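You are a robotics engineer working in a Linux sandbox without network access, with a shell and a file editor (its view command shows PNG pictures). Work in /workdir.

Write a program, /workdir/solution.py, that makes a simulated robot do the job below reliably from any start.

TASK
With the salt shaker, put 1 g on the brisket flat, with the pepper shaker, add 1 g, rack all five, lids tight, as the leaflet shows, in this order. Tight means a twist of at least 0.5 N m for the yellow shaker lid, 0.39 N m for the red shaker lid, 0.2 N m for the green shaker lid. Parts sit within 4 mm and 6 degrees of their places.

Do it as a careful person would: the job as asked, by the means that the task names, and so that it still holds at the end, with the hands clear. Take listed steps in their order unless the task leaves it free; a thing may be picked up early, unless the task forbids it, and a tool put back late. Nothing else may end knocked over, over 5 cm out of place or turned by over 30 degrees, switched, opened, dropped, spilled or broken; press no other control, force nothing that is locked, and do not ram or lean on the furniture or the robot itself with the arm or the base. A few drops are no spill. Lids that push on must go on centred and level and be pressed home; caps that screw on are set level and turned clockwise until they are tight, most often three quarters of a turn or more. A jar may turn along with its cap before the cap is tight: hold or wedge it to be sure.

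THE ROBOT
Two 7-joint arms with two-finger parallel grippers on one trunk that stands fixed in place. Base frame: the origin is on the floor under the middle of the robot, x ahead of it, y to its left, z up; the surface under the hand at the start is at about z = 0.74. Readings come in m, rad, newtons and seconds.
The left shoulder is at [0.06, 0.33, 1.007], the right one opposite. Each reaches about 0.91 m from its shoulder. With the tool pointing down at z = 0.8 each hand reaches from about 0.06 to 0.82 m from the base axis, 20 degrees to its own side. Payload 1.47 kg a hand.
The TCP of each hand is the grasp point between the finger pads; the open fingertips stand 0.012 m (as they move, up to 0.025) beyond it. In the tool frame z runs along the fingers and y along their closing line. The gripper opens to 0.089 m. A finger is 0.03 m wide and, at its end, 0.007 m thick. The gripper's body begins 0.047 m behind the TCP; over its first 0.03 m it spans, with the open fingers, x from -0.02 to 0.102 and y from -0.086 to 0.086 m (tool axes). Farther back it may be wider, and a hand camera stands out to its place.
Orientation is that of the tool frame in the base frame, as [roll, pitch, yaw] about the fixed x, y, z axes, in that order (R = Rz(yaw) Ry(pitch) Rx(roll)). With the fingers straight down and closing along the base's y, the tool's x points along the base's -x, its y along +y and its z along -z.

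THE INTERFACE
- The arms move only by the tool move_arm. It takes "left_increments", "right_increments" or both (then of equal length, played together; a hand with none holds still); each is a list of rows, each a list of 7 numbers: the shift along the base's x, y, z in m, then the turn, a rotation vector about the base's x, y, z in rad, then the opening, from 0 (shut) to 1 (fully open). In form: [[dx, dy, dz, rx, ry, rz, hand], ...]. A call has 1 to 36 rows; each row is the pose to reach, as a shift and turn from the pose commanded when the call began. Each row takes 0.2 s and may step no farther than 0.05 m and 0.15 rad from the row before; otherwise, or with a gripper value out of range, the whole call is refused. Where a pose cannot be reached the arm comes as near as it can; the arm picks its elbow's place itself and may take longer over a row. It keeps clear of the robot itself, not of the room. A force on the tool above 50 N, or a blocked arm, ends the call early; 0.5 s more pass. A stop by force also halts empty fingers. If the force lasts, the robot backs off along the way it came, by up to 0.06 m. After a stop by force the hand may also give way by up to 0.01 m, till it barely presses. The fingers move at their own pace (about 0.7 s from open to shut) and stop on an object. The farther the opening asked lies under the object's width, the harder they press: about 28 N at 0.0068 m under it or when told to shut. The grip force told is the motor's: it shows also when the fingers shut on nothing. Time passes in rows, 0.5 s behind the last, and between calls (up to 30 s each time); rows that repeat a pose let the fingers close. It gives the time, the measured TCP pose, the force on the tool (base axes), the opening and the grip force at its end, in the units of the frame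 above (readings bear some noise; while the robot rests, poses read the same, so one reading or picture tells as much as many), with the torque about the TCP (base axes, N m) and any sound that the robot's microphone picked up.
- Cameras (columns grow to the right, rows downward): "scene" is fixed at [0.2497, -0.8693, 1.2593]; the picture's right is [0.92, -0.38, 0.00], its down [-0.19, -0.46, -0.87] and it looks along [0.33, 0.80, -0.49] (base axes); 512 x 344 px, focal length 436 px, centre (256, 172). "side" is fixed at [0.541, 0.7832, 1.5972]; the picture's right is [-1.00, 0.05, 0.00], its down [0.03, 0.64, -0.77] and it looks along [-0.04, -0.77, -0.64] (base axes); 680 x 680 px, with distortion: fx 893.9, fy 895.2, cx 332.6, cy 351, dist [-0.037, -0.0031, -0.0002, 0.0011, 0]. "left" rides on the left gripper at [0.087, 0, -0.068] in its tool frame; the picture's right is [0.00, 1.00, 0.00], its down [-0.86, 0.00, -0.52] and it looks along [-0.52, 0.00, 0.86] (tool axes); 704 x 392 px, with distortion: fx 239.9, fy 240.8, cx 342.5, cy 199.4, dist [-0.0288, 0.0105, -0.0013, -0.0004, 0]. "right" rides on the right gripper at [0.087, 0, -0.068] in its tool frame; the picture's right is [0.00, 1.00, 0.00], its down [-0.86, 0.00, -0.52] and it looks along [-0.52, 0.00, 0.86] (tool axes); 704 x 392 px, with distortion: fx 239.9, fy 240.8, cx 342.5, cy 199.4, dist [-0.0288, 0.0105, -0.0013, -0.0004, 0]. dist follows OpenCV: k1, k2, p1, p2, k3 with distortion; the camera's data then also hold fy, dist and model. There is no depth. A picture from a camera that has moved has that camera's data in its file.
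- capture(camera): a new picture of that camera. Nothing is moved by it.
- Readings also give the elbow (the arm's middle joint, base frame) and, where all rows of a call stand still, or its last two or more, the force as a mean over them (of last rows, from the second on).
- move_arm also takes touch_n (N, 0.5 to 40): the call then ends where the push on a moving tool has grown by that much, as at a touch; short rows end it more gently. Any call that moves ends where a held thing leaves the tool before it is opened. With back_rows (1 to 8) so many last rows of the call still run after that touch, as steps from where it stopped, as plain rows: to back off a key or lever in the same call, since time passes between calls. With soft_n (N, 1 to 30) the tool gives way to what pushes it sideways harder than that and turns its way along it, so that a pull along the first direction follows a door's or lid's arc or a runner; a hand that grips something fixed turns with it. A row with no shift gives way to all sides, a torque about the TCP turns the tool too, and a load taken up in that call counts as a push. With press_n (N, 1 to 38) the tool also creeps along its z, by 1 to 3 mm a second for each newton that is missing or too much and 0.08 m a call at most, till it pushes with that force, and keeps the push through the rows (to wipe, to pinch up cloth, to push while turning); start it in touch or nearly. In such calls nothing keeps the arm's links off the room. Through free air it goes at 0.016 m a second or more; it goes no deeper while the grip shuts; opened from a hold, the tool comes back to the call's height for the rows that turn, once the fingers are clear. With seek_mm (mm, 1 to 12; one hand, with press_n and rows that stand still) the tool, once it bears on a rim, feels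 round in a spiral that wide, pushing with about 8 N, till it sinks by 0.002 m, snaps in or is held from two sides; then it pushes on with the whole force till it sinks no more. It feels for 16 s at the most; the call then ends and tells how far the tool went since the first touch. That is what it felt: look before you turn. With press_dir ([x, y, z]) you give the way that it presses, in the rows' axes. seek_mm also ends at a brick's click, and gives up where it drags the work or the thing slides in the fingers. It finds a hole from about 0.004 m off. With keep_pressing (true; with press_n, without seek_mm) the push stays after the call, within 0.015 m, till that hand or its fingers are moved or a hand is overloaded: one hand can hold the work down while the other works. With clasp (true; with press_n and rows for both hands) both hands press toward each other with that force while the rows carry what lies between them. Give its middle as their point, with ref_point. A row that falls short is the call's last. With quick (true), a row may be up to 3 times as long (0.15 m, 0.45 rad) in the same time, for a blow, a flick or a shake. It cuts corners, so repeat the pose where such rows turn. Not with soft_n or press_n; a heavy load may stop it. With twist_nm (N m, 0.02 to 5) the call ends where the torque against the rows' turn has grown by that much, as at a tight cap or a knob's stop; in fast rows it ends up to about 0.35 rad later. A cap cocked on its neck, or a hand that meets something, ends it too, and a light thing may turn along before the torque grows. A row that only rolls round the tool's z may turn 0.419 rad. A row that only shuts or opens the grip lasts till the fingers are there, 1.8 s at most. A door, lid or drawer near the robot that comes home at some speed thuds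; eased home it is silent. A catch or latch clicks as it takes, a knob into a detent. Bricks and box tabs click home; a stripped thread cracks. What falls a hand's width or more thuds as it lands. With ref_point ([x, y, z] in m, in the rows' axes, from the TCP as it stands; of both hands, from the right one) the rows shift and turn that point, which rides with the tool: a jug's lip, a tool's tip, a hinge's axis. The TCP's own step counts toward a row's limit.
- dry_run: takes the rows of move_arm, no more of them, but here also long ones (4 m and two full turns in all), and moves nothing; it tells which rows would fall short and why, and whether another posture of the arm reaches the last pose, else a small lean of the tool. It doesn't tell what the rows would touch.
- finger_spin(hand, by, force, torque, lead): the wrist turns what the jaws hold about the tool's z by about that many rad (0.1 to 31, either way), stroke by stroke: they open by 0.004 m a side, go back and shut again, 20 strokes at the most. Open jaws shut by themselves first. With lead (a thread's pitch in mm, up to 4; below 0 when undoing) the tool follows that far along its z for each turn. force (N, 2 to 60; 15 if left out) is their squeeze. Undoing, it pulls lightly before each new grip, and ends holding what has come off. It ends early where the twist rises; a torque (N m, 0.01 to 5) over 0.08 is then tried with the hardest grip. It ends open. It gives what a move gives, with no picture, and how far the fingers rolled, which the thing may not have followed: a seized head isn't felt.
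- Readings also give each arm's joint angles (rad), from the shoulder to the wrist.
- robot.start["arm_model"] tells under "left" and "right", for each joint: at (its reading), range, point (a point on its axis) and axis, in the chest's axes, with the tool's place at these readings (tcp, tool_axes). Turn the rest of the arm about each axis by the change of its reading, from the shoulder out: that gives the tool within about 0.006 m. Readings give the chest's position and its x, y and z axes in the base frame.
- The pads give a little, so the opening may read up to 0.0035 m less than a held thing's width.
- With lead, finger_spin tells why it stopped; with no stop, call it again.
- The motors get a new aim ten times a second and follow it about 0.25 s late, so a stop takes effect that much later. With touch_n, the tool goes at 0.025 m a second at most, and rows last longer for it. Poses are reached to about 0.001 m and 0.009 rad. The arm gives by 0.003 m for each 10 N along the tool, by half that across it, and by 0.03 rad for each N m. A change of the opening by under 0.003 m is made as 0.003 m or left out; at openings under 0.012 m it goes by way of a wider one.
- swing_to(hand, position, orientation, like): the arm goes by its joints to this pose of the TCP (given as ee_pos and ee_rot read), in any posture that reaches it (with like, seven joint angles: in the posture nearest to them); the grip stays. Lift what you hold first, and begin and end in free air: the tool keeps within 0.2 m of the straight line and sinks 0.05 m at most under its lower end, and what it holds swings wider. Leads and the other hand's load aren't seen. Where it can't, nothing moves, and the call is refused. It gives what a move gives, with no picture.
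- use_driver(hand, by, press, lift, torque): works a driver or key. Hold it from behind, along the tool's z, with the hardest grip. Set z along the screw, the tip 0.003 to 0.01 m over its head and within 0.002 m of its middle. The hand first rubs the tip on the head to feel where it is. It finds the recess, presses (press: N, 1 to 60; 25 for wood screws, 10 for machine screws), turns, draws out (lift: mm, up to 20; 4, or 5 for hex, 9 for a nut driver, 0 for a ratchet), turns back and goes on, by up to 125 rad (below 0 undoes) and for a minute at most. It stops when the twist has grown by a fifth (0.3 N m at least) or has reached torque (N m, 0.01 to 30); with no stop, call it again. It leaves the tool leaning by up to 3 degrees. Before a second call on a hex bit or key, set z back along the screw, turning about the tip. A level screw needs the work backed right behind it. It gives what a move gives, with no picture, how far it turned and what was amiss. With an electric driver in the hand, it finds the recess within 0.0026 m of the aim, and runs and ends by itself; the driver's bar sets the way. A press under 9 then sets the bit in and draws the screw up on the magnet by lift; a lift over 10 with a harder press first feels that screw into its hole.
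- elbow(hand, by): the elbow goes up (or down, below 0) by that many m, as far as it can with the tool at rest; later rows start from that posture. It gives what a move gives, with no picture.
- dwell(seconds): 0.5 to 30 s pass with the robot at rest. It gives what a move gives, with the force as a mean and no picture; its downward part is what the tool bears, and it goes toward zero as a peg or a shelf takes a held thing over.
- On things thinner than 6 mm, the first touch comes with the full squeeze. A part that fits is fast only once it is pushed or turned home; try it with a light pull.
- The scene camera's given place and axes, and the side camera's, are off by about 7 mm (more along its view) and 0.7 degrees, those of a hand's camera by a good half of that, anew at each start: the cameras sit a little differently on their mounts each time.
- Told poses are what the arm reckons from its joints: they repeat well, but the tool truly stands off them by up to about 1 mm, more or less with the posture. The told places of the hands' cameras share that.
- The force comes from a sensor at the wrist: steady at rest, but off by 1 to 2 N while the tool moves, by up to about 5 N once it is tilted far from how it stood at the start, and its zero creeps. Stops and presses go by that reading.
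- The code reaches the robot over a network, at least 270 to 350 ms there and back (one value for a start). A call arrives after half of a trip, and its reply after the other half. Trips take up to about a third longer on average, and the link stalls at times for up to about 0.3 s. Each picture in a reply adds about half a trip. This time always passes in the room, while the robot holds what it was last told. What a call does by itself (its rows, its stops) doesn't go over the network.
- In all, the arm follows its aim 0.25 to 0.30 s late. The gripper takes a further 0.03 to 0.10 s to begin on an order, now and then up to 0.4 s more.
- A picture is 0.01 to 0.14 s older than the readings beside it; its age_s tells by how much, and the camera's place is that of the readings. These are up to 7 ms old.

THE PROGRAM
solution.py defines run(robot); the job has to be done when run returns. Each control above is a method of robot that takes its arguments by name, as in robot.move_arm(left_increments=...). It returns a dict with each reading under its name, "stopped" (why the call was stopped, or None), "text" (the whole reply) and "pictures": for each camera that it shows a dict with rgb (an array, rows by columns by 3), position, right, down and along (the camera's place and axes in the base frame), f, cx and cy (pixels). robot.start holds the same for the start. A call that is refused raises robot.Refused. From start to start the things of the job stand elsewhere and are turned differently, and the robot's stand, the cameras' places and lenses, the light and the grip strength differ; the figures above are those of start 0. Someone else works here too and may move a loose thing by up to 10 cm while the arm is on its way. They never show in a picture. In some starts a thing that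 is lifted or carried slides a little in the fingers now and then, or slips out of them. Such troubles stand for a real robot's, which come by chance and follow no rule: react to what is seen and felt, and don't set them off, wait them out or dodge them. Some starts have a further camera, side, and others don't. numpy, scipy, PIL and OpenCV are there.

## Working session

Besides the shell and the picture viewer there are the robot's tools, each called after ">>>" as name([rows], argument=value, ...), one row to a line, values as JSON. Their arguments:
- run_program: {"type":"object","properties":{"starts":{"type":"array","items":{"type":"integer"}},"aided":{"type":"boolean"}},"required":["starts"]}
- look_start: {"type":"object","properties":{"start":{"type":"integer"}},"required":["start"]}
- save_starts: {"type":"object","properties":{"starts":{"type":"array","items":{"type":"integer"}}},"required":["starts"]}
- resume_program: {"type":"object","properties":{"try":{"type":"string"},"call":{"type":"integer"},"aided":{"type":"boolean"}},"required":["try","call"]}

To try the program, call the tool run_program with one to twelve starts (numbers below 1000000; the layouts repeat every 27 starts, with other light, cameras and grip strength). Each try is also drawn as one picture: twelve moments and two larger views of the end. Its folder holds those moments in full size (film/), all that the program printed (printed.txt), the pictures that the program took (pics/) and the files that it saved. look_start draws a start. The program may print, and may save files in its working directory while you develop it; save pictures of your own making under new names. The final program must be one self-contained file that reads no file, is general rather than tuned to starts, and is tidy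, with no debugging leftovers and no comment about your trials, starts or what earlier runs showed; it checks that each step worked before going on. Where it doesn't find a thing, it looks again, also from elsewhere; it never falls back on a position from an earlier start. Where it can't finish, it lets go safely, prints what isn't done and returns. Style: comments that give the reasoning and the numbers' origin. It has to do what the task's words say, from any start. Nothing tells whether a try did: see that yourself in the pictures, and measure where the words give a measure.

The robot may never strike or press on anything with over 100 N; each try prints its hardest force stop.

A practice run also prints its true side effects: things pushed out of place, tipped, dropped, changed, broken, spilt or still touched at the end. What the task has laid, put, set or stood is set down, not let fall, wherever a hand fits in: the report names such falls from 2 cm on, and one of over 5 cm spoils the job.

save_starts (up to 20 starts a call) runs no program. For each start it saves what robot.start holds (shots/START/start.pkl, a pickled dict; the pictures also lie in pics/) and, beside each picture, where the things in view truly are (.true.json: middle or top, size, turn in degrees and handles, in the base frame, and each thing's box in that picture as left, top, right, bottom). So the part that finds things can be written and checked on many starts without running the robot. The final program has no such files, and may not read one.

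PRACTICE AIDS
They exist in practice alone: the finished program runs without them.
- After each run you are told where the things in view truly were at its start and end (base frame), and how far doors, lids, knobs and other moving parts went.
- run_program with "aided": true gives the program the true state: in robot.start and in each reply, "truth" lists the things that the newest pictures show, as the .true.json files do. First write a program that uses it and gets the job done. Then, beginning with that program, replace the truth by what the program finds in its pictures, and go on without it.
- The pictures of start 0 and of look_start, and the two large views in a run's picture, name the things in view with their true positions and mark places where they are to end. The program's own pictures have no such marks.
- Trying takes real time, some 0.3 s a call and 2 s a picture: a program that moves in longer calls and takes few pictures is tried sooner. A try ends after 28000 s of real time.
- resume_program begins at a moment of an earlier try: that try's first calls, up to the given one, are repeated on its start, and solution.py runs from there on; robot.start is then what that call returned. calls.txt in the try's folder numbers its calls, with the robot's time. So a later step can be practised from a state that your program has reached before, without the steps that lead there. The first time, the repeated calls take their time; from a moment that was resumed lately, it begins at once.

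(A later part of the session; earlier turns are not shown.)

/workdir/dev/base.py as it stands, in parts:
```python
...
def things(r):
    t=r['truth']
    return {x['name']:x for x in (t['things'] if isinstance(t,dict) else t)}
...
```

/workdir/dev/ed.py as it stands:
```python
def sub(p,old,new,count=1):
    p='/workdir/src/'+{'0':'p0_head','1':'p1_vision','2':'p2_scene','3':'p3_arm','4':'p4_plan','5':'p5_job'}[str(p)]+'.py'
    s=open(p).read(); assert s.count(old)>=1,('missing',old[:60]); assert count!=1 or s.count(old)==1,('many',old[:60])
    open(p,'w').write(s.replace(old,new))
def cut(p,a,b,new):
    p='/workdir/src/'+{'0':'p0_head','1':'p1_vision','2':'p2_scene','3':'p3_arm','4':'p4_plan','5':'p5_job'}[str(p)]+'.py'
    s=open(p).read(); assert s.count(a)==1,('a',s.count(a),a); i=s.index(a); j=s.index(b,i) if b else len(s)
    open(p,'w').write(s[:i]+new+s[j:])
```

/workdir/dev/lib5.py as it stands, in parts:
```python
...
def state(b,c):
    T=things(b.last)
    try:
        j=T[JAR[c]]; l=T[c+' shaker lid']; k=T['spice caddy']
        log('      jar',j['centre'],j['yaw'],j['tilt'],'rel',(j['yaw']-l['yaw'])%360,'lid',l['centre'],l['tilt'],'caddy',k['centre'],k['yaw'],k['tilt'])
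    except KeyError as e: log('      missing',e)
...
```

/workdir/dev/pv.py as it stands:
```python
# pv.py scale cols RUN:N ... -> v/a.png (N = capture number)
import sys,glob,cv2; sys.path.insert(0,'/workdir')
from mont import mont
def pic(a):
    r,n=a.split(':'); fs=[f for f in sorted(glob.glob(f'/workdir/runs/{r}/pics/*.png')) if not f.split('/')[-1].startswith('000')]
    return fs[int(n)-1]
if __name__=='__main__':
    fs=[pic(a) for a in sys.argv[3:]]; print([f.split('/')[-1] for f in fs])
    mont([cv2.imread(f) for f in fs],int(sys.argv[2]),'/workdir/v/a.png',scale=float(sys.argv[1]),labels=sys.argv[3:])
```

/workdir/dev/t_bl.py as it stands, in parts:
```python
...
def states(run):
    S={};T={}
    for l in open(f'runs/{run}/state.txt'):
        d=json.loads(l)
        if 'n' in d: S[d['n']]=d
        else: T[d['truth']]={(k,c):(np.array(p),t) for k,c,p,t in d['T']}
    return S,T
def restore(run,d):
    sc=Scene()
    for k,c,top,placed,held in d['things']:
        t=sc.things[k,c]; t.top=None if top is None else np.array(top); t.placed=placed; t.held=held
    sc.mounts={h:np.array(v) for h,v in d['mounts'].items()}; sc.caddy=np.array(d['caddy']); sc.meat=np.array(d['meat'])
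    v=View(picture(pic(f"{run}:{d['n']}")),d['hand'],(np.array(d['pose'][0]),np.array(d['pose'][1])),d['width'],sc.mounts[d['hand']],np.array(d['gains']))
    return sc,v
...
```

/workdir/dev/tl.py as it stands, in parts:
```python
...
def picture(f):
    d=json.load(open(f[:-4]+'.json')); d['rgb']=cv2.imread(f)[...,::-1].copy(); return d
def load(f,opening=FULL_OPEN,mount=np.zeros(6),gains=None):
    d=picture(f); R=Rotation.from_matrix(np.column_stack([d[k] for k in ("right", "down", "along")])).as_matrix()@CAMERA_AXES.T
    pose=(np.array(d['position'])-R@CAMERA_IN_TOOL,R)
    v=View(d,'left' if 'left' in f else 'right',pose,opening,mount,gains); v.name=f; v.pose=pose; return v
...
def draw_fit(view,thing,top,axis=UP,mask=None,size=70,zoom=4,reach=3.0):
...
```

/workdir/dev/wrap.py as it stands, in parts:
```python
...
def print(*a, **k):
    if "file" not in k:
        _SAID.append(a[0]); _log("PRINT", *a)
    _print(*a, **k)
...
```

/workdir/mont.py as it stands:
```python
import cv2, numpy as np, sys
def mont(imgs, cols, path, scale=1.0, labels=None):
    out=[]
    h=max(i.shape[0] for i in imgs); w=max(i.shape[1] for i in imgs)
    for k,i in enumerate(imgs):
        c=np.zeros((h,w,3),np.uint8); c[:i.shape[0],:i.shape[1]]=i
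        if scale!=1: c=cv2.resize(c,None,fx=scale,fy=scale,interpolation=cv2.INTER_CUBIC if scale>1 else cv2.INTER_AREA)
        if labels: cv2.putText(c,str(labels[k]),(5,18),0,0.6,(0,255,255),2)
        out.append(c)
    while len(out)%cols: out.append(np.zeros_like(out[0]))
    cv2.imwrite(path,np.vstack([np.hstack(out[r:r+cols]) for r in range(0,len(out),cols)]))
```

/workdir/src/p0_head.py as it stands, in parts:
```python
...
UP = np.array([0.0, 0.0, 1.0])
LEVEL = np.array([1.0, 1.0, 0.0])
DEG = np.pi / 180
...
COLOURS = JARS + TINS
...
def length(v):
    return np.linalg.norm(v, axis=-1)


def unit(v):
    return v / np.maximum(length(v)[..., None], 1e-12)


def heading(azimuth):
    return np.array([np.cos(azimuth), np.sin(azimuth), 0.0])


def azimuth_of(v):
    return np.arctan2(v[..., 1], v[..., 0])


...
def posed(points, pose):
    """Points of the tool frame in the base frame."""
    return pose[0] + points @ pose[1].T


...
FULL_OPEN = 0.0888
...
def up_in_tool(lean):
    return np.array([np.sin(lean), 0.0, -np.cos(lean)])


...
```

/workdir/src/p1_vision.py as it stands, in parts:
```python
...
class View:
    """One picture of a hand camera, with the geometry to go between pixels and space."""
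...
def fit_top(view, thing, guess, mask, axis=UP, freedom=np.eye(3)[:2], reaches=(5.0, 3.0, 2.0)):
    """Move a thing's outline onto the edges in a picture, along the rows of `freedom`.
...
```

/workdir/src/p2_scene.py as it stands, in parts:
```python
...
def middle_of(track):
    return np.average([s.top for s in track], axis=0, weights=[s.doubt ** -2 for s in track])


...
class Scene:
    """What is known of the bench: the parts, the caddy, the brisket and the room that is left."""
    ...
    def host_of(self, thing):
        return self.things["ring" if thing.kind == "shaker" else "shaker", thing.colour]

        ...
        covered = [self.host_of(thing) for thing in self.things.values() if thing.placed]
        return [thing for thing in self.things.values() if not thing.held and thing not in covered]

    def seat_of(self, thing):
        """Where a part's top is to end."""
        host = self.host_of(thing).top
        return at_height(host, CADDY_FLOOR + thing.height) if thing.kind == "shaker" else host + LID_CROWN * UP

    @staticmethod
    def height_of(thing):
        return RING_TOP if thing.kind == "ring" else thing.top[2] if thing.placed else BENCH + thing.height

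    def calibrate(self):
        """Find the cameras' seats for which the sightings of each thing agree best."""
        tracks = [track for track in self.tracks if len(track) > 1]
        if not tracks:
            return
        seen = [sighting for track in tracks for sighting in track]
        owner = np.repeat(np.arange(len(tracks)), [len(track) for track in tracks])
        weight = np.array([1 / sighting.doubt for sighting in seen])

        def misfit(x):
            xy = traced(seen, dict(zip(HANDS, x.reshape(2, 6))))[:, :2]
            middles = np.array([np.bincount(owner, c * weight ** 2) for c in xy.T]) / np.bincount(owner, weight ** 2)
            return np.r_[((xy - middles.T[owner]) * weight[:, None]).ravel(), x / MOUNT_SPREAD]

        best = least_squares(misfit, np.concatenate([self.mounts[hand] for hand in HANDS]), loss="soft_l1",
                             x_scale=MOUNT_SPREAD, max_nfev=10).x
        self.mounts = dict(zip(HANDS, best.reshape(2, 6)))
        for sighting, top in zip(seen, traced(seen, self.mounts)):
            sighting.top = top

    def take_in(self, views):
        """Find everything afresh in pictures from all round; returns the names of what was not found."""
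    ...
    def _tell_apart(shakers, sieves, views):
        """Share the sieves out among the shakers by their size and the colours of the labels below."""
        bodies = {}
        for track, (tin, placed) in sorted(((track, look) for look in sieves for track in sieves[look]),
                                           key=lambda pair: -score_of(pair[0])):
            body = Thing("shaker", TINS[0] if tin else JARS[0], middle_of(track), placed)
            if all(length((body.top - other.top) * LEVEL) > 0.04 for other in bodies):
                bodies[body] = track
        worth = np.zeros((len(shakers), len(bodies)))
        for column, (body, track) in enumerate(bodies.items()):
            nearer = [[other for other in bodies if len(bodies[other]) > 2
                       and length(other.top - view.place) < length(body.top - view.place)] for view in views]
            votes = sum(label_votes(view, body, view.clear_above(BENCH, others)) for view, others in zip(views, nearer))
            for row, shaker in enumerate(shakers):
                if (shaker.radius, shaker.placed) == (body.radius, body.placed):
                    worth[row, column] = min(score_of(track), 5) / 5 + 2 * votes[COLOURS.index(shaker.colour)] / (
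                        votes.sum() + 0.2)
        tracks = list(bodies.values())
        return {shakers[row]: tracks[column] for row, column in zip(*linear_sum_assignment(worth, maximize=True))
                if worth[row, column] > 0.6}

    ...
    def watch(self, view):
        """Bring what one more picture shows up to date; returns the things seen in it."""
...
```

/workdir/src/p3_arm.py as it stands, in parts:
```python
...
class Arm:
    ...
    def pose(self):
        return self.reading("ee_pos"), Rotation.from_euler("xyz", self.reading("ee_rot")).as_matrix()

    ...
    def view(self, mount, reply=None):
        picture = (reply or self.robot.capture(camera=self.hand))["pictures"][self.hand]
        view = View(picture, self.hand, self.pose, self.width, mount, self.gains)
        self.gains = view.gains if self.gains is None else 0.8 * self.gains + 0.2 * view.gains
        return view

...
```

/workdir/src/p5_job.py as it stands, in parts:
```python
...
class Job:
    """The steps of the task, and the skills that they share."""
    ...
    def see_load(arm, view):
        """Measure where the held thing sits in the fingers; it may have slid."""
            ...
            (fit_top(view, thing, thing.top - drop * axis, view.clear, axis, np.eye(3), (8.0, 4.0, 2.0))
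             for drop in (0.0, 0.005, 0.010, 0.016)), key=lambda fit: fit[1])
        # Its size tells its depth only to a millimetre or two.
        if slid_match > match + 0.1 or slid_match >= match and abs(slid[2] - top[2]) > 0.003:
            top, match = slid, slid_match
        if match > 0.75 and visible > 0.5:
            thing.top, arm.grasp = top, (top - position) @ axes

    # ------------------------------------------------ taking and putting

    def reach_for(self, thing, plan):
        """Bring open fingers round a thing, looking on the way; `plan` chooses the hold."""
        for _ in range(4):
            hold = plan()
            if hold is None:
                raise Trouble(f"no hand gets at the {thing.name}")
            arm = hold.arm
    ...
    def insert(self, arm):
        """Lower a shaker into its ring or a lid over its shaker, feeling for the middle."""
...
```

View /workdir/v/a.png

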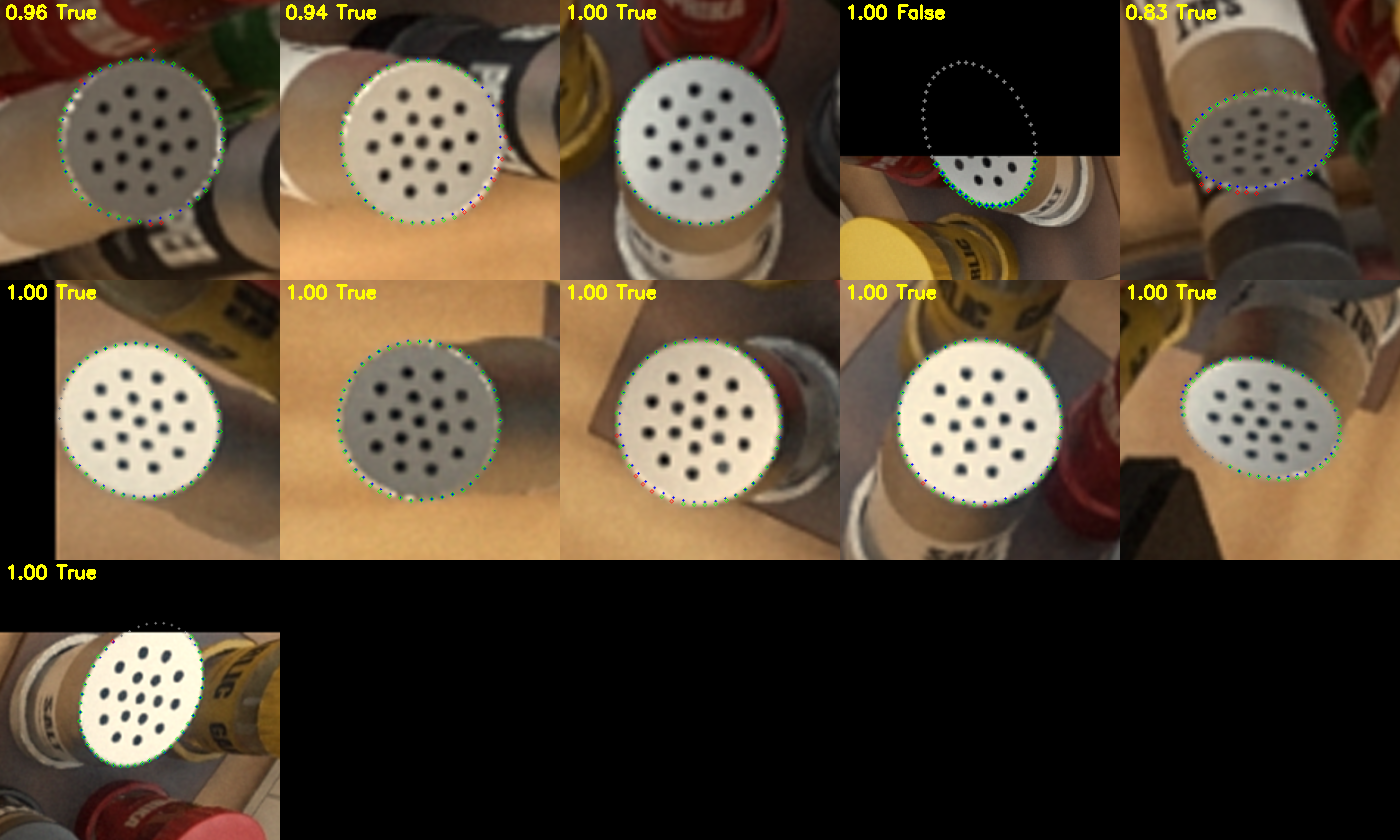

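```bash
cd /workdir && grep -E "^  (18[0-9]|19[0-9]|20[0-9]|21[0-9]) " runs/023_start41/log.txt | sed 's/   */ /g; s/stopped in row \([0-9]*\).*/STOP\1/' | cut -c1-130; grep -B6 -m1 "^  180 " runs/023_start41/log.txt | grep look | cut -c1-200; cat dev/stat.py | head -30
```

```text
 180 move l n5 t369.5 p[535.5,-73.2,888.7] F[0.0,-0.1,0.1] M[0.03,0.0,0.01] w47.6 
 181 move l n2 t370.8 p[534.1,-72.4,885.6] F[0.1,-0.1,0.2] M[0.04,0.02,0.0] w47.6 
 182 move l n9 t372.3 p[535.3,-73.9,882.0] F[0.0,-0.2,0.3] M[0.05,0.0,0.01] w47.6 {'touch_n': 3} STOP4
 183 move l n2 t373.6 p[535.1,-73.7,882.0] F[-0.6,-0.2,5.1] M[0.11,0.06,0.02] w47.6 
 184 dwel l n0 t374.9 p[535.2,-73.7,882.0] F[-0.5,-0.2,5.1] M[0.1,0.07,0.02] w47.6 
 185 move l n2 t376.1 p[534.9,-73.0,886.2] F[0.1,-0.3,0.2] M[0.06,0.01,0.01] w47.6 
 186 move l n2 t377.3 p[534.5,-72.4,885.9] F[0.1,-0.2,0.2] M[0.05,0.02,0.01] w47.6 
 187 move l n9 t379.1 p[534.5,-71.7,881.7] F[-0.1,0.0,0.8] M[0.02,0.02,0.0] w47.6 {'touch_n': 3} STOP4
 188 move l n2 t380.3 p[534.2,-71.8,877.5] F[0.0,-0.3,0.2] M[0.04,0.01,0.02] w47.6 
 189 dwel l n0 t381.6 p[534.2,-71.8,877.6] F[0.1,-0.4,0.1] M[0.05,0.02,0.01] w47.6 
 190 move l n2 t382.9 p[534.1,-71.6,881.7] F[0.1,-0.2,0.2] M[0.04,0.02,0.0] w47.6 
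 191 move l n2 t384.1 p[535.5,-72.9,885.8] F[-0.3,-0.3,0.1] M[0.06,-0.03,0.02] w47.6 
 192 move l n9 t385.8 p[534.6,-71.7,881.4] F[-0.1,0.0,0.3] M[0.02,0.01,0.0] w47.6 {'touch_n': 3} STOP4
 193 move l n2 t387.0 p[534.7,-71.6,877.5] F[-0.2,-0.3,0.3] M[0.06,0.0,0.03] w47.6 
 194 dwel l n0 t388.3 p[534.8,-71.6,877.8] F[-0.2,-0.1,0.4] M[0.04,-0.01,0.02] w47.6 
 195 move l n2 t389.6 p[535.0,-71.6,882.1] F[0.0,-0.3,0.1] M[0.05,0.01,0.01] w47.6 
 196 move l n2 t390.8 p[534.0,-72.3,886.0] F[0.0,-0.2,0.1] M[0.05,0.01,0.01] w47.6 
 197 move l n9 t392.4 p[535.3,-72.4,881.5] F[-0.2,-0.2,0.2] M[0.06,-0.01,0.01] w47.6 {'touch_n': 3} STOP4
 198 move l n2 t393.6 p[535.4,-72.1,877.9] F[0.0,-0.3,0.2] M[0.07,0.02,0.02] w47.6 
 199 dwel l n0 t394.9 p[535.3,-72.2,877.8] F[0.0,-0.3,0.2] M[0.06,0.01,0.02] w47.6 
 200 move l n2 t396.1 p[535.1,-72.3,881.9] F[0.0,-0.2,0.0] M[0.04,0.01,0.01] w47.6 
 201 move l n2 t397.4 p[533.6,-71.6,885.6] F[0.0,-0.2,0.1] M[0.05,0.0,0.01] w47.6 
 202 move l n9 t399.1 p[534.1,-71.6,881.7] F[-0.2,0.0,0.9] M[0.02,0.01,0.01] w47.6 {'touch_n': 3} STOP4
 203 move l n2 t400.4 p[534.3,-71.6,877.2] F[0.0,-0.4,0.1] M[0.05,0.01,0.02] w47.6 
 204 dwel l n0 t401.6 p[534.4,-71.7,877.6] F[0.0,-0.3,0.2] M[0.05,0.0,0.02] w47.6 
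 205 move l n2 t402.9 p[534.4,-71.6,881.1] F[0.0,-0.2,0.2] M[0.03,0.0,0.01] w47.6 
 206 move l n2 t404.1 p[533.8,-70.6,886.2] F[-0.1,-0.2,0.1] M[0.05,-0.01,0.01] w47.6 
 207 move l n9 t405.8 p[533.7,-71.1,881.9] F[-0.2,-0.2,0.9] M[0.04,0.0,0.02] w47.6 {'touch_n': 3} STOP4
 208 move l n2 t407.1 p[533.6,-71.8,881.7] F[-0.5,-0.3,4.9] M[-0.04,0.06,0.0] w47.6 
 209 dwel l n0 t408.4 p[533.7,-71.8,881.6] F[-0.6,-0.2,4.9] M[-0.04,0.03,0.01] w47.6 
 210 move l n2 t409.6 p[533.3,-71.1,885.4] F[0.0,-0.3,0.0] M[0.05,-0.01,0.01] w47.6 
 211 move l n2 t410.8 p[532.6,-71.7,885.6] F[0.0,-0.3,-0.1] M[0.05,0.01,0.01] w47.6 
 212 move l n9 t412.5 p[533.3,-72.1,881.4] F[-0.1,-0.1,0.7] M[0.06,0.0,0.01] w47.6 {'touch_n': 3} STOP4
 213 move l n2 t413.8 p[534.4,-73.3,881.1] F[-0.1,0.1,4.8] M[0.03,-0.1,0.02] w47.6 
 214 dwel l n0 t415.1 p[534.4,-73.2,881.1] F[-0.1,0.2,4.7] M[0.01,-0.1,0.01] w47.6 
 215 move l n2 t416.3 p[533.9,-73.0,885.2] F[-0.1,-0.2,0.1] M[0.04,-0.01,0.01] w47.6 
 216 move l n2 t417.5 p[533.7,-72.1,885.5] F[-0.1,-0.2,0.1] M[0.04,0.0,0.01] w47.6 
 217 move l n9 t419.8 p[534.1,-71.9,872.2] F[-0.1,0.0,0.6] M[0.07,0.03,0.01] w47.6 {'touch_n': 3} STOP7
 218 move l n1 t421.1 p[534.1,-71.9,872.1] F[-0.1,-0.2,0.3] M[0.04,0.0,0.02] w60.5 
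 219 move l n5 t422.9 p[481.4,-27.5,964.7] F[0.0,-0.3,0.4] M[0.07,0.01,0.02] w60.5 
  look  re.l[-1,-1,0] ye.l[-1,-0,0] bl.l[-1,0,1] wh.l[-0,-0,1] bl.r[-1,-0,0] wh.r[-1,0,0] gr.s[-0,-1,-0] re.s[-1,-1,-0] bl.s[-1,1,0] wh.s[-1,-1,0] | load gr.l[-1,-1,-0]tilt1 dgrasp[-0.3,-0.2,-0.1] cpu
  look  re.l[-1,-1,0] bl.l[-1,0,1] wh.l[-0,0,1] bl.r[-1,-0,0] gr.s[-0,-1,-0] wh.s[-1,-1,0] | load gr.l[-1,-1,-0]tilt1 dgrasp[-0.5,0.1,-0.2] cpu 0.2
import sys,re,ast,glob,json,numpy as np
sys.path.insert(0,'/workdir'); from lay import truth
for d in sorted(glob.glob(f'/workdir/runs/{sys.argv[1]}_start*'),key=lambda d:int(d.split('start')[1])):
    s=int(d.split('start')[1]); L=open(d+'/log.txt').read().split('\n'); T=truth(s%27); out=[]
    ti=[l for l in L if 'take_in' in l]
    if ti:
        P=ast.literal_eval(re.search(r'(\{.*?\})',ti[0])[1])
        for n,v in P.items():
            c=T[n.replace(' lid',' shaker lid')]['centre']; e=np.hypot(*(np.array(ast.literal_eval(v)[:2])-np.array(c[:2])*1e3))
            if e>4: out.append(f'{n} off {e:.0f}')
    tq=[l.split()[2] for l in L if l.startswith('< tighten')]
    ins=[];cur=None
    for l in L:
        if l.startswith('< line_up'): cur=0
        elif cur is not None and 'touch_n' in l: cur+=1
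        elif cur is not None and l.startswith(('< insert','! ')): ins.append(cur); cur=None
    push=[re.search(r'F\[.*?,.*?,(.*?)\]',l)[1] for l in L if 'snap' in l]
    snd=[l.split()[0]+':'+re.search(r'heard: ([^\']*)',l)[1] for l in L if 'heard' in l and 'snap' not in l]
    print(s,'surveys',len(ti),'tq',tq,'ins',''.join(map(str,ins)),'snapF',push,snd,out,'moved',sum('MOVED' in l for l in L),'shift',sum(l.startswith('> set_down') for l in L)-2,'dry',sum('dry_run' in l for l in L))
```

```bash
cd /workdir && cat > dev/t_ld.py <<'E'
exec(open('/workdir/dev/t_bl.py').read().split("if __name__")[0])
class A: pass
def cases(pattern):
    for d in sorted(glob.glob(f'runs/{pattern}')):
        run=d.split('/')[1]; S,T=states(run)
        for n,s in S.items():
            if s['load'] and n in T and tuple(s['load']) in T[n]:
                yield run,n,s,T[n][tuple(s['load'])]
def arm_of(sc,s):
    a=A(); a.load=sc.things[tuple(s['load'])]; a.pose=(np.array(s['pose'][0]),np.array(s['pose'][1])); a.lean=s['lean']; a.grasp=np.array(s['grasp']); return a
if __name__=='__main__':
    ims=[];labs=[];E=[]
    for run,n,s,(tt,tilt) in cases('02[23]_*'):
        sc,v=restore(run,s); a=arm_of(sc,s); t=a.load; before=t.top.copy()
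        Job.see_load(a,v)
        e0,e1=(before-tt)*1e3,(t.top-tt)*1e3; E.append((e0,e1))
        if max(abs(e0).max(),abs(e1).max())>2.4 or tilt>2:
            axis=a.pose[1]@up_in_tool(a.lean)
            print(run,n,t.name,'lean %.0f'%(a.lean/DEG),'before',(e0@a.pose[1]).round(1),'after',(e1@a.pose[1]).round(1),'tilt',tilt,'w',s['width'])
            ims.append(draw_fit(v,t,before,axis,size=35,reach=6.0)); labs.append(f'{run[9:]}:{n}')
    E=np.array(E); print(len(E),E.mean(0),E.std(0))
    mont(ims[:20],5,'v/a.png',scale=1.0,labels=labs[:20])
E
python3 dev/t_ld.py
```

```text
Traceback (most recent call last):
  File "/workdir/dev/t_ld.py", line 13, in <module>
    for run,n,s,(tt,tilt) in cases('02[23]_*'):
                             ~~~~~^^^^^^^^^^^^
  File "/workdir/dev/t_ld.py", line 5, in cases
    run=d.split('/')[1]; S,T=states(run)
                             ~~~~~~^^^^^
  File "<string>", line 4, in states
FileNotFoundError: [Errno 2] No such file or directory: 'runs/022_start27/state.txt'
```

View /workdir/v/a.png

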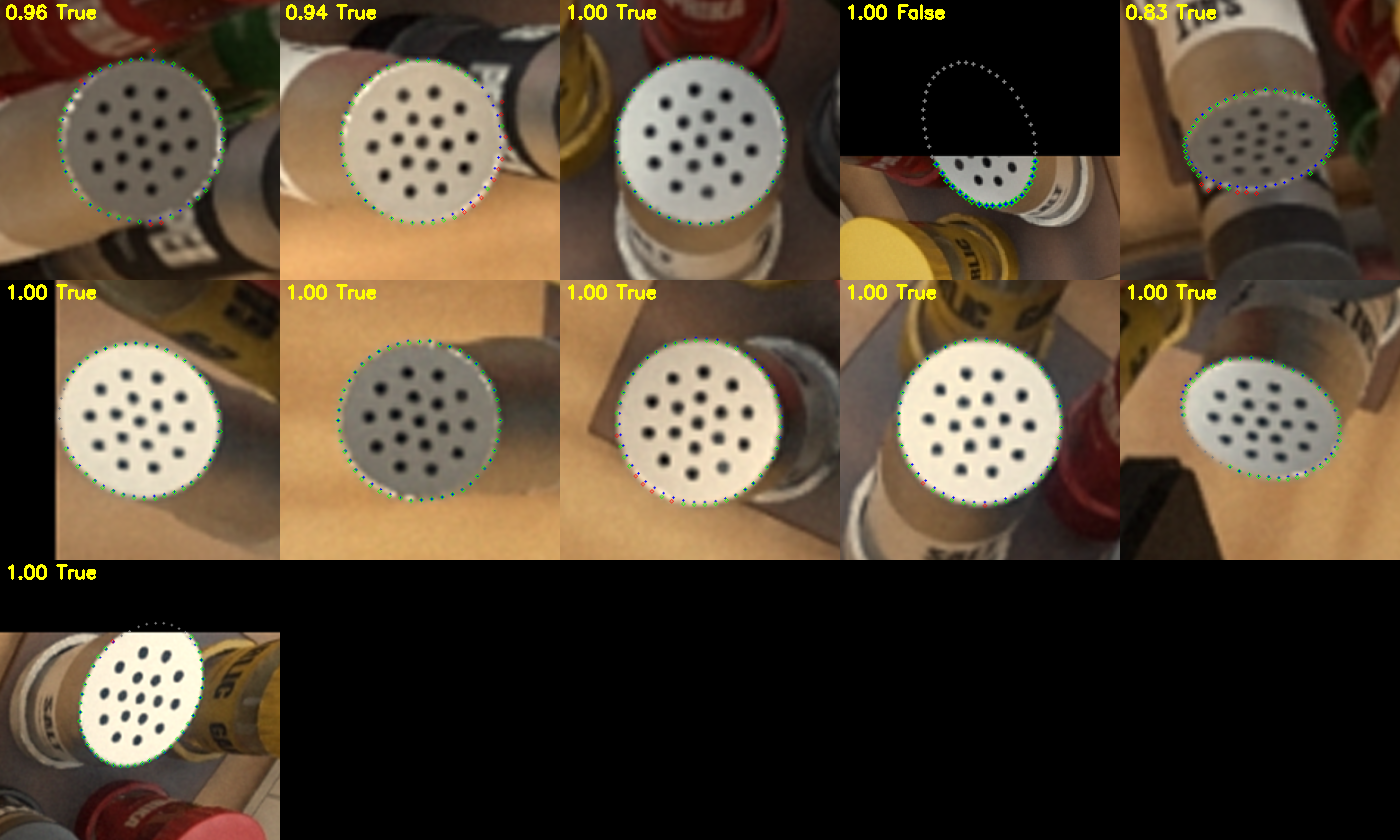

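```bash
cd /workdir && sed -i "s/02\[23\]_\*/023_*/" dev/t_ld.py && python3 dev/t_ld.py
```

```text
023_start28 25 pepper shaker lean 55 before [ 4.7 -0.1 -5.4] after [-0.3 -0.1 -0.5] tilt 0 w 0.0488
023_start30 51 red lid lean 15 before [-0.1 -0.2  0.4] after [-3.1  0.5  3.4] tilt 0 w 0.0475
023_start30 52 red lid lean 15 before [-2.1  0.6  3.4] after [-2.2  0.1  3.4] tilt 0 w 0.0475
023_start30 53 red lid lean 15 before [-3.5  0.1  3.4] after [-3.3  0.1  3.4] tilt 0 w 0.0475
023_start30 85 white lid lean 0 before [1.  0.9 5.3] after [1.  0.9 5.3] tilt 0 w 0.0536
023_start34 14 salt shaker lean 0 before [-1.3 -0.4  0.2] after [-2.6  0.5  0.2] tilt 0 w 0.0491
023_start34 33 paprika shaker lean 0 before [-0.7 -0.8 -4.5] after [-0.7 -0.8 -4.5] tilt 0 w 0.0416
023_start34 34 paprika shaker lean 0 before [-0.4 -0.4 -3.5] after [-0.4 -0.4 -3.5] tilt 0 w 0.0416
023_start34 44 green lid lean 25 before [-3.1  1.   1.6] after [-2.9  1.2  1.7] tilt 0 w 0.048
023_start37 40 green lid lean 25 before [-0.7  0.5  2.9] after [-1.6  0.9  2.4] tilt 0 w 0.048
023_start37 41 green lid lean 25 before [-2.5  1.1  1.8] after [-2.2  1.   2. ] tilt 0 w 0.048
023_start38 34 paprika shaker lean 35 before [-1.6  1.7 -1.3] after [-1.6  1.7 -1.3] tilt 1 w 0.0432
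023_start38 53 red lid lean 15 before [-2.2  1.3  0.2] after [-2.3  1.7  0.2] tilt 0 w 0.0476
023_start38 72 salt shaker lean 15 before [-1.3  1.7  0.3] after [-1.6  2.4  0.2] tilt 0 w 0.0493
023_start38 83 white lid lean -0 before [-1.7  0.6 -0.3] after [-2.2  1.4 -0.3] tilt 1 w 0.0541
023_start38 84 white lid lean -0 before [-2.   1.8  0.7] after [-1.8  1.6  0.7] tilt 0 w 0.0541
023_start39 16 salt shaker lean 65 before [ 6.5 -0.3 -0.5] after [ 6.5 -0.3 -0.5] tilt 6 w 0.0488
023_start39 21 pepper shaker lean 65 before [3.2 0.5 2.2] after [ 0.8  0.6 -0.2] tilt 1 w 0.0488
023_start39 47 red lid lean 25 before [ 0.5  0.6 -0.6] after [-2.4  1.4  2.7] tilt 0 w 0.0476
023_start39 48 red lid lean 25 before [-1.9  1.9  3.5] after [-2.2  1.5  3.4] tilt 1 w 0.0476
023_start39 49 red lid lean 25 before [-2.3  1.4  3.4] after [-2.2  1.7  3.4] tilt 0 w 0.0476
023_start41 35 garlic shaker lean 0 before [-1.   1.1 -0.4] after [ 3.3  1.4 -3. ] tilt 0 w 0.043
023_start41 63 pepper shaker lean -0 before [-2.   0.8  0.3] after [-2.7  1.6  0.3] tilt 0 w 0.0493
023_start42 16 salt shaker lean 55 before [ 0.8 -0.7  2.4] after [ 0.8 -0.7  2.4] tilt 1 w 0.0493
284 [[-0.1386 -0.3682  0.0035]
 [-0.1101 -0.5373 -0.0532]] [[0.7839 0.872  1.0389]
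 [0.8663 0.8551 1.0382]]
```

View /workdir/v/a.png

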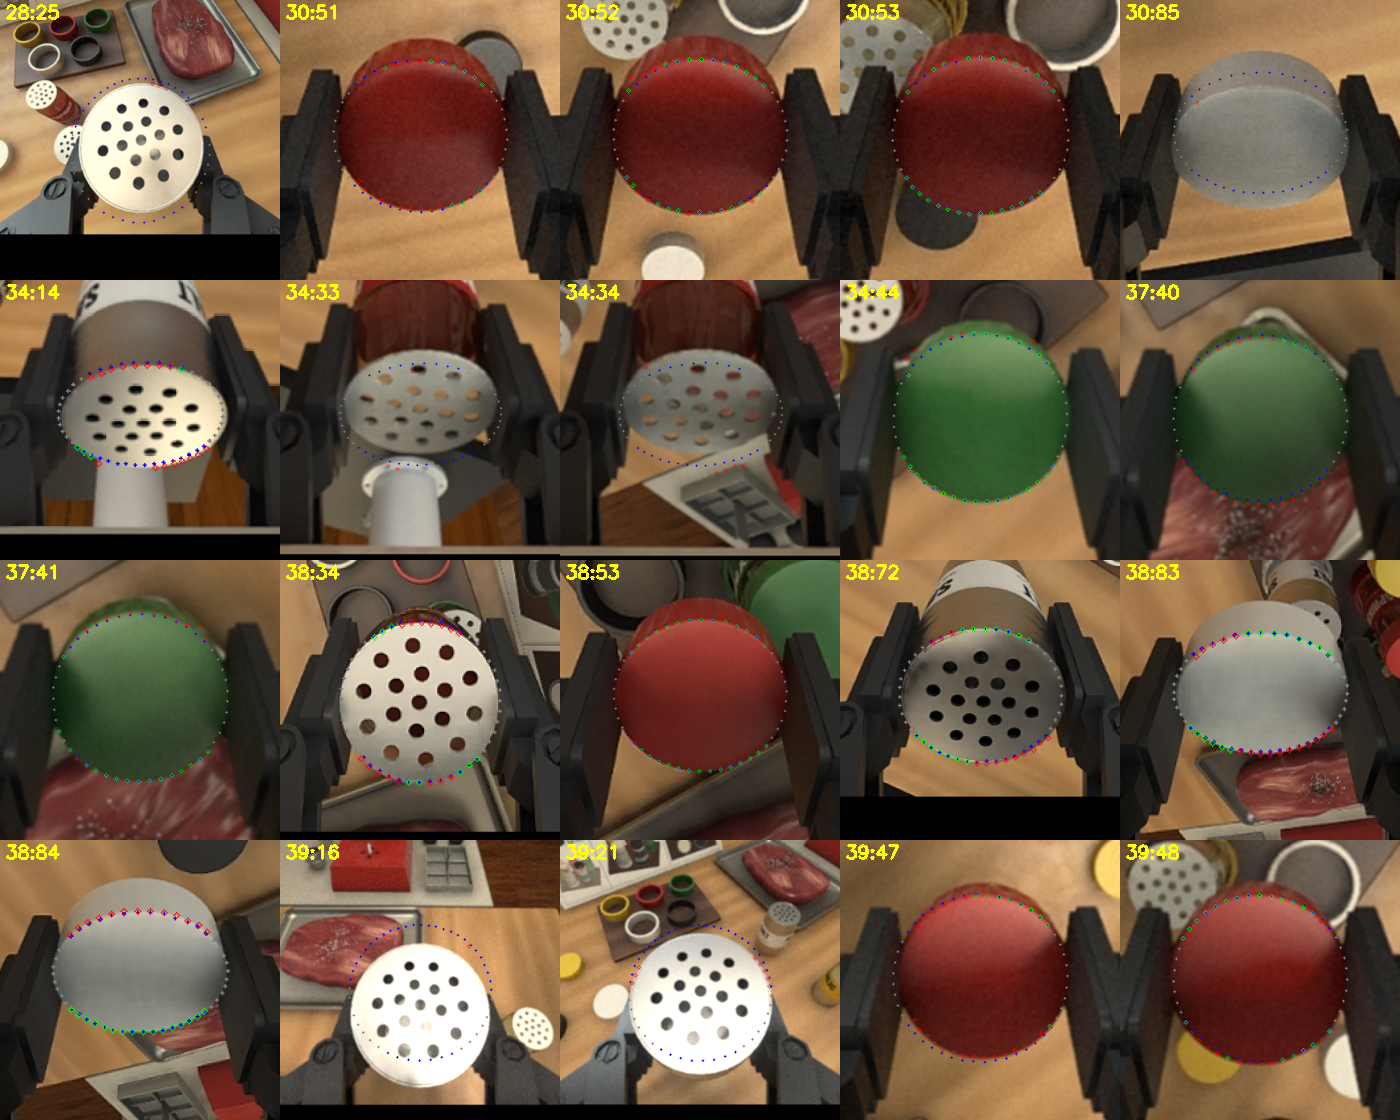

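```bash
cd /workdir && grep -E "^  (50[2-9]|51[0-3]) " runs/023_start30/log.txt | sed 's/   */ /g; s/stopped in row \([0-9]*\).*/STOP\1/' | cut -c1-130
cat > dev/t_ld2.py <<'E'
exec(open('/workdir/dev/t_ld.py').read().split("if __name__")[0])
def data():
    out=[];raw=None;last=None
    for run,n,s,(tt,tilt) in cases('023_*'):
        S,T=states(run)
        if not (S.get(n-1) and S[n-1]['load']==s['load']): raw=np.array(s['grasp'])
        sc,v=restore(run,s); a=arm_of(sc,s); v.top_views={}
        out.append((run,n,sc,v,a,raw.copy(),tt,tilt,T[n],S.get(n+1)))
    return out
if __name__=='__main__':
    R=[]
    for run,n,sc,v,a,raw,tt,tilt,T,nxt in data():
        t=a.load; host=sc.host_of(t)
        if nxt is None or (host.kind,host.colour) not in T or a.lean>0.93: continue
        S,_=states(run)
        if nxt['load']: continue   # last look before seating
        cur=t.top.copy(); sc.watch(v); t.top=cur; Job.see_load(a,v)
        he=host.top-T[host.kind,host.colour][0]
        az=azimuth_of(np.cross(UP,a.pose[1][:,1])); F=np.array([heading(az),heading(az+np.pi/2),UP])
        R.append((t.kind=='lid',F@(posed(raw,a.pose)-tt-he*LEVEL)*1e3,F@(t.top-tt-he*LEVEL)*1e3,t.colour))
    for lid in (0,1):
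        for k in (1,2):
            e=np.array([r[k] for r in R if r[0]==lid]); print('lid' if lid else 'shaker',['','raw','seen'][k],len(e),e.mean(0).round(2),e.std(0).round(2),np.percentile(length(e[:,:2]),[50,90,100]).round(1))
    for c in COLOURS:
        print(c,[np.array([r[k] for r in R if r[0] and r[3]==c]).mean(0).round(1) for k in (1,2)])
E
python3 dev/t_ld2.py
```

```text
 502 move l n9 t995.9 p[541.2,5.0,964.8] F[0.1,0.0,-0.1] M[0.0,-0.02,-0.02] w53.6 
 503 capture left #84
 504 move l n5 t998.3 p[540.8,4.7,897.2] F[0.1,-0.2,-0.4] M[0.04,-0.01,-0.01] w53.6 
 505 capture left #85
 506 move l n5 t1000.7 p[608.4,-16.6,877.4] F[0.2,-0.2,-0.1] M[0.03,0.02,-0.02] w53.6 
 507 move l n2 t1002.0 p[607.6,-15.6,876.7] F[0.2,-0.1,-0.2] M[0.02,0.03,-0.01] w53.6 
 508 move l n9 t1004.6 p[608.8,-16.9,853.6] F[0.0,0.0,1.8] M[0.05,0.01,-0.01] w53.6 {'touch_n': 3} 
 509 move l n3 t1006.1 p[609.1,-17.2,853.4] F[-0.1,0.8,8.4] M[0.06,0.07,-0.01] w53.6 
 510 move l n3 t1007.6 p[608.8,-16.5,852.5] F[-0.9,0.8,12.3] M[0.19,0.11,-0.02] w53.6 ['heard: snap'] 
 511 move l n3 t1009.0 p[609.0,-16.6,852.5] F[-0.2,-0.1,2.8] M[0.08,-0.06,-0.01] w53.6 
 512 move l n1 t1010.3 p[608.9,-17.2,852.2] F[-0.1,0.0,0.0] M[0.01,-0.03,-0.02] w66.1 
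 513 move l n7 t1012.6 p[541.6,4.5,965.1] F[0.3,-0.3,0.0] M[0.04,0.04,-0.02] w66.1 Traceback (most recent call last):
  File "/workdir/dev/t_ld2.py", line 1, in <module>
    exec(open('/workdir/dev/t_ld.py').read().split("if __name__")[0])
    ~~~~^^^^^^^^^^^^^^^^^^^^^^^^^^^^^^^^^^^^^^^^^^^^^^^^^^^^^^^^^^^^^
  File "<string>", line 1
    exec(open('/workdir/dev/t_bl.py').read().split("
                                                   ^
SyntaxError: unterminated string literal (detected at line 1)
```

```bash
cd /workdir && cat > dev/tb.py <<'E'
exec(open('/workdir/dev/tl.py').read())
@lru_cache(maxsize=None)
def states(run):
    S={};T={}
    for l in open(f'runs/{run}/state.txt'):
        d=json.loads(l)
        if 'n' in d: S[d['n']]=d
        else: T[d['truth']]={(k,c):(np.array(p),t) for k,c,p,t in d['T']}
    return S,T
def restore(run,d):
    sc=Scene()
    for k,c,top,placed,held in d['things']:
        t=sc.things[k,c]; t.top=None if top is None else np.array(top); t.placed=placed; t.held=held
    sc.mounts={h:np.array(v) for h,v in d['mounts'].items()}; sc.caddy=np.array(d['caddy']); sc.meat=np.array(d['meat'])
    v=View(picture(pic(f"{run}:{d['n']}")),d['hand'],(np.array(d['pose'][0]),np.array(d['pose'][1])),d['width'],sc.mounts[d['hand']],np.array(d['gains']))
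    return sc,v
class A: pass
def cases(pattern):
    for d in sorted(glob.glob(f'runs/{pattern}')):
        run=d.split('/')[1]; S,T=states(run)
        for n,s in S.items():
            if s['load'] and n in T and tuple(s['load']) in T[n]:
                yield run,n,s,T[n][tuple(s['load'])]
def arm_of(sc,s):
    a=A(); a.load=sc.things[tuple(s['load'])]; a.pose=(np.array(s['pose'][0]),np.array(s['pose'][1])); a.lean=s['lean']; a.grasp=np.array(s['grasp']); return a
def data(pattern='023_*'):
    raw=None
    for run,n,s,(tt,tilt) in cases(pattern):
        S,T=states(run)
        if not (S.get(n-1) and S[n-1]['load']==s['load']): raw=np.array(s['grasp'])
        sc,v=restore(run,s); a=arm_of(sc,s)
        yield (run,n,sc,v,a,raw.copy(),tt,tilt,T[n],S.get(n+1))
def survey_views(run,first,count,sc):
    out=[]
    for n in range(first,first+count):
        f=pic(f'{run}:{n}'); h='left' if 'left' in f else 'right'
        out.append(load(f,FULL_OPEN,sc.mounts[h],None))
    return out
E
python3 - <<'E'
s=open('/workdir/dev/t_ld2.py').read()
s="exec(open('/workdir/dev/tb.py').read())\n"+s[s.index("if __name__=='__main__'"):]
open('/workdir/dev/t_ld2.py','w').write(s)
E
python3 dev/t_ld2.py
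```

```text
shaker raw 55 [-0.48  0.32  0.17] [0.75 0.83 0.65] [1.  1.9 2.9]
shaker seen 55 [-0.48 -0.07  0.22] [0.83 0.77 0.75] [1.  1.9 2.9]
lid raw 43 [-0.09  0.53 -0.25] [0.62 0.56 0.86] [0.8 1.5 2.1]
lid seen 43 [-0.19 -0.02 -0.58] [0.81 0.38 1.23] [0.6 1.2 2.8]
green [array([-0.1,  0.5, -0.1]), array([-0.4, -0. , -0.5])]
red [array([-0.1,  0.4, -0.3]), array([-0.5, -0.1, -1.2])]
yellow [array([-0.2,  0.5, -0.1]), array([ 0. , -0.2, -0.1])]
black [array([-0. ,  0.5, -0.2]), array([-0.2,  0.1, -0.2])]
white [array([ 0.5,  0.9, -1.7]), array([ 0.7,  0.2, -1.7])]
```

```bash
cd /workdir && cat > dev/t_ld3.py <<'E'
exec(open('/workdir/dev/tb.py').read())
rng=np.random.default_rng(0)
def fit3(v,t,guess,axis,mask):
    return max((fit_top(v,t,guess+s*axis,mask,axis,np.eye(3),(6.0,3.0,2.0)) for s in np.arange(-0.012,0.0091,0.003)),key=lambda f:f[1])
R=[]
for run,n,sc,v,a,raw,tt,tilt,T,nxt in data():
    t=a.load; axis=a.pose[1]@up_in_tool(a.lean); g=posed(raw,a.pose); true_s=(tt-g)@axis
    fake=rng.choice([0,0.006,-0.006]) if abs(true_s)<0.003 else 0
    g=g-fake*axis; true_s+=fake
    row=[t.kind=='lid',a.lean/DEG,true_s*1e3]
    full=np.zeros_like(v.clear); full[3:-12,3:-3]=1
    for mask in (v.clear,full):
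        top,m,vis=fit3(v,t,g,axis,mask); r=unit(g-v.place); p=unit(np.cross(a.pose[1][:,1],r)); d=(top-g)*1e3; e=d-true_s*1e3*axis
        row+=[m,e@r,e@p,axis@r,axis@p,d@r,d@p]
    R.append(row+[COLOURS.index(t.colour)])
R=np.array(R,float); np.save('/tmp/R.npy',R)
for k,name in ((3,'masked'),(10,'full')):
    for lid in (0,1):
        for c in range(5):
            r=R[(R[:,0]==lid)&(R[:,-1]==c)]; ok=r[:,k]>0.6
            print(name,'lid' if lid else 'shk',COLOURS[c],len(r),'match',np.percentile(r[:,k],[5,50]).round(2),'ray',r[ok,k+1].mean().round(1),r[ok,k+1].std().round(1),abs(r[ok,k+1]).max().round(1),'perp',r[ok,k+2].mean().round(1),r[ok,k+2].std().round(1),abs(r[ok,k+2]).max().round(1))
E
python3 dev/t_ld3.py
```

```text
masked shk green 22 match [0.88 1.  ] ray -0.4 1.4 2.6 perp -0.1 0.4 0.9
masked shk red 20 match [0.79 1.  ] ray -0.0 1.2 2.6 perp -0.0 0.3 0.9
masked shk yellow 20 match [0.83 1.  ] ray -0.6 1.9 6.0 perp 0.1 0.4 0.9
masked shk black 45 match [0.68 1.  ] ray -0.5 0.6 2.7 perp -0.1 0.6 2.5
masked shk white 48 match [0.7 1. ] ray -0.1 0.8 2.3 perp -0.0 0.8 4.6
masked lid green 30 match [0.86 0.97] ray 1.0 1.3 3.0 perp 0.1 0.4 1.2
masked lid red 30 match [0.78 0.97] ray 1.3 1.7 4.4 perp 0.2 0.3 1.2
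masked lid yellow 30 match [0.83 0.97] ray 0.3 0.7 1.7 perp 0.1 0.3 0.8
masked lid black 30 match [0.88 1.  ] ray 0.9 0.5 1.9 perp 0.1 0.3 0.8
masked lid white 9 match [0.98 1.  ] ray -1.2 0.3 1.7 perp -0.0 0.4 0.6
full shk green 22 match [0.88 1.  ] ray 0.4 0.9 2.1 perp -0.1 0.4 0.9
full shk red 20 match [0.83 0.98] ray 0.5 0.8 2.1 perp -0.0 0.3 0.9
full shk yellow 20 match [0.83 0.99] ray 0.3 1.2 4.2 perp 0.0 0.4 1.0
full shk black 45 match [0.68 0.98] ray -0.5 0.6 2.2 perp -0.1 0.6 2.5
full shk white 48 match [0.72 0.9 ] ray -0.2 0.8 2.6 perp -0.1 0.9 4.9
full lid green 30 match [0.91 0.96] ray 1.0 1.1 2.9 perp 0.1 0.4 1.1
full lid red 30 match [0.79 0.93] ray 1.3 1.3 3.4 perp 0.2 0.4 1.2
full lid yellow 30 match [0.82 0.94] ray 0.6 0.5 1.7 perp 0.1 0.3 0.7
full lid black 30 match [0.78 0.88] ray 0.9 0.5 1.9 perp 0.1 0.3 0.8
full lid white 9 match [0.89 0.98] ray -0.4 0.3 1.1 perp 0.0 0.4 0.6
```

```bash
cd /workdir && python3 - <<'E'
import sys; sys.path.insert(0,'dev')
from ed import *
cut(5,'    @staticmethod\n    def see_load','    # ------------------------------------------------ taking','''    @staticmethod
    def see_load(arm, view):
        """Measure where the held thing sits in the fingers; it may have slid along its axis."""
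        thing, (position, axes) = arm.load, arm.pose
        axis, everywhere = axes @ up_in_tool(arm.lean), np.ones_like(view.clear)
        top, match, _ = max((fit_top(view, thing, thing.top + slide * axis, everywhere, axis, np.eye(3))
                             for slide in np.arange(-0.015, 0.01, 0.0025)), key=lambda fit: fit[1])
        if match < 0.7:
            return
        # The direction to it is good to 0.7 mm, its distance (told by its size) only to 2 mm.
        ray = unit(top - view.place)
        trusted = axis - (1 - (0.7 / 2) ** 2) * (axis @ ray) * ray
        slide = trusted @ (top - thing.top) / (trusted @ axis)
        height = thing.top @ axis + (slide if abs(slide) > 0.003 else 0.0)
        thing.top = top + ray * (height - top @ axis) / (ray @ axis)
        arm.grasp = (thing.top - position) @ axes

''')
sub(2,'middle_of(track), placed)','middle_of(track), placed=placed)')
E
cat > dev/t_ld3.py <<'E'
exec(open('/workdir/dev/tb.py').read())
rng=np.random.default_rng(0)
R=[]
for run,n,sc,v,a,raw,tt,tilt,T,nxt in data():
    t=a.load; axis=a.pose[1]@up_in_tool(a.lean); g=posed(raw,a.pose); true_s=(tt-g)@axis
    host=sc.host_of(t); he=np.zeros(3)
    for fake in ([0,0.006,-0.005] if abs(true_s)<0.003 else [0]):
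        t.top=g-fake*axis; Job.see_load(a,v); e=(t.top-tt)*1e3
        x=unit(np.cross(a.pose[1][:,1],axis))
        R.append([t.kind=='lid',fake!=0 or abs(true_s)>0.003,e@x,e@a.pose[1][:,1],e@axis,a.lean>0.93])
        if max(abs(e@x),abs(e@axis))>2.8: print(run,n,t.name,round(a.lean/DEG),fake,np.round(R[-1][2:5],1),tilt)
R=np.array(R,float)
for lid in (0,1):
    for sl in (0,1):
        r=R[(R[:,0]==lid)&(R[:,1]==sl)&(R[:,5]==0)][:,2:5]; print(lid,sl,len(r),r.mean(0).round(2),r.std(0).round(2))
E
python3 dev/t_ld3.py
```

```text
023_start28 14 salt shaker 0 0.006 [ 1.3 -0.6 -4.7] 0
023_start28 14 salt shaker 0 -0.005 [ 1.3 -0.6  6.3] 0
023_start28 15 salt shaker 0 0.006 [ 1.2  0.4 -4.2] 0
023_start28 15 salt shaker 0 -0.005 [1.2 0.4 6.8] 0
023_start28 67 pepper shaker 0 0.006 [-0.1  0.4 -5.9] 1
023_start28 67 pepper shaker 0 -0.005 [-0.1  0.4  5.1] 1
023_start37 63 pepper shaker 0 0.006 [-0.1  0.1 -5.9] 1
023_start37 63 pepper shaker 0 -0.005 [-0.1  0.1  5.1] 1
023_start37 64 pepper shaker 0 0.006 [-0.6 -0.8 -5.6] 1
023_start37 64 pepper shaker 0 -0.005 [-0.6 -0.8  5.4] 1
023_start38 39 garlic shaker 15 0 [3.  2.1 0. ] 0
023_start39 16 salt shaker 65 0 [ 1.  -0.3 -6.3] 6
023_start39 21 pepper shaker 65 0 [-1.7  0.6 -3.3] 1
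023_start39 21 pepper shaker 65 0.006 [-2.   0.6 -4. ] 1
023_start39 21 pepper shaker 65 -0.005 [-1.7  0.6 -3.3] 1
023_start41 73 black lid 0 0.006 [ 0.5 -0.4 -6.1] 0
023_start41 73 black lid 0 -0.005 [ 0.5 -0.4  4.9] 0
0 0 108 [0.51 0.73 0.11] [1.01 0.88 0.46]
0 1 218 [0.42 0.71 0.04] [0.78 0.88 1.33]
1 0 128 [-0.1   0.45 -0.  ] [0.83 0.73 0.42]
1 1 257 [ 0.18  0.45 -0.51] [0.75 0.73 0.75]
```

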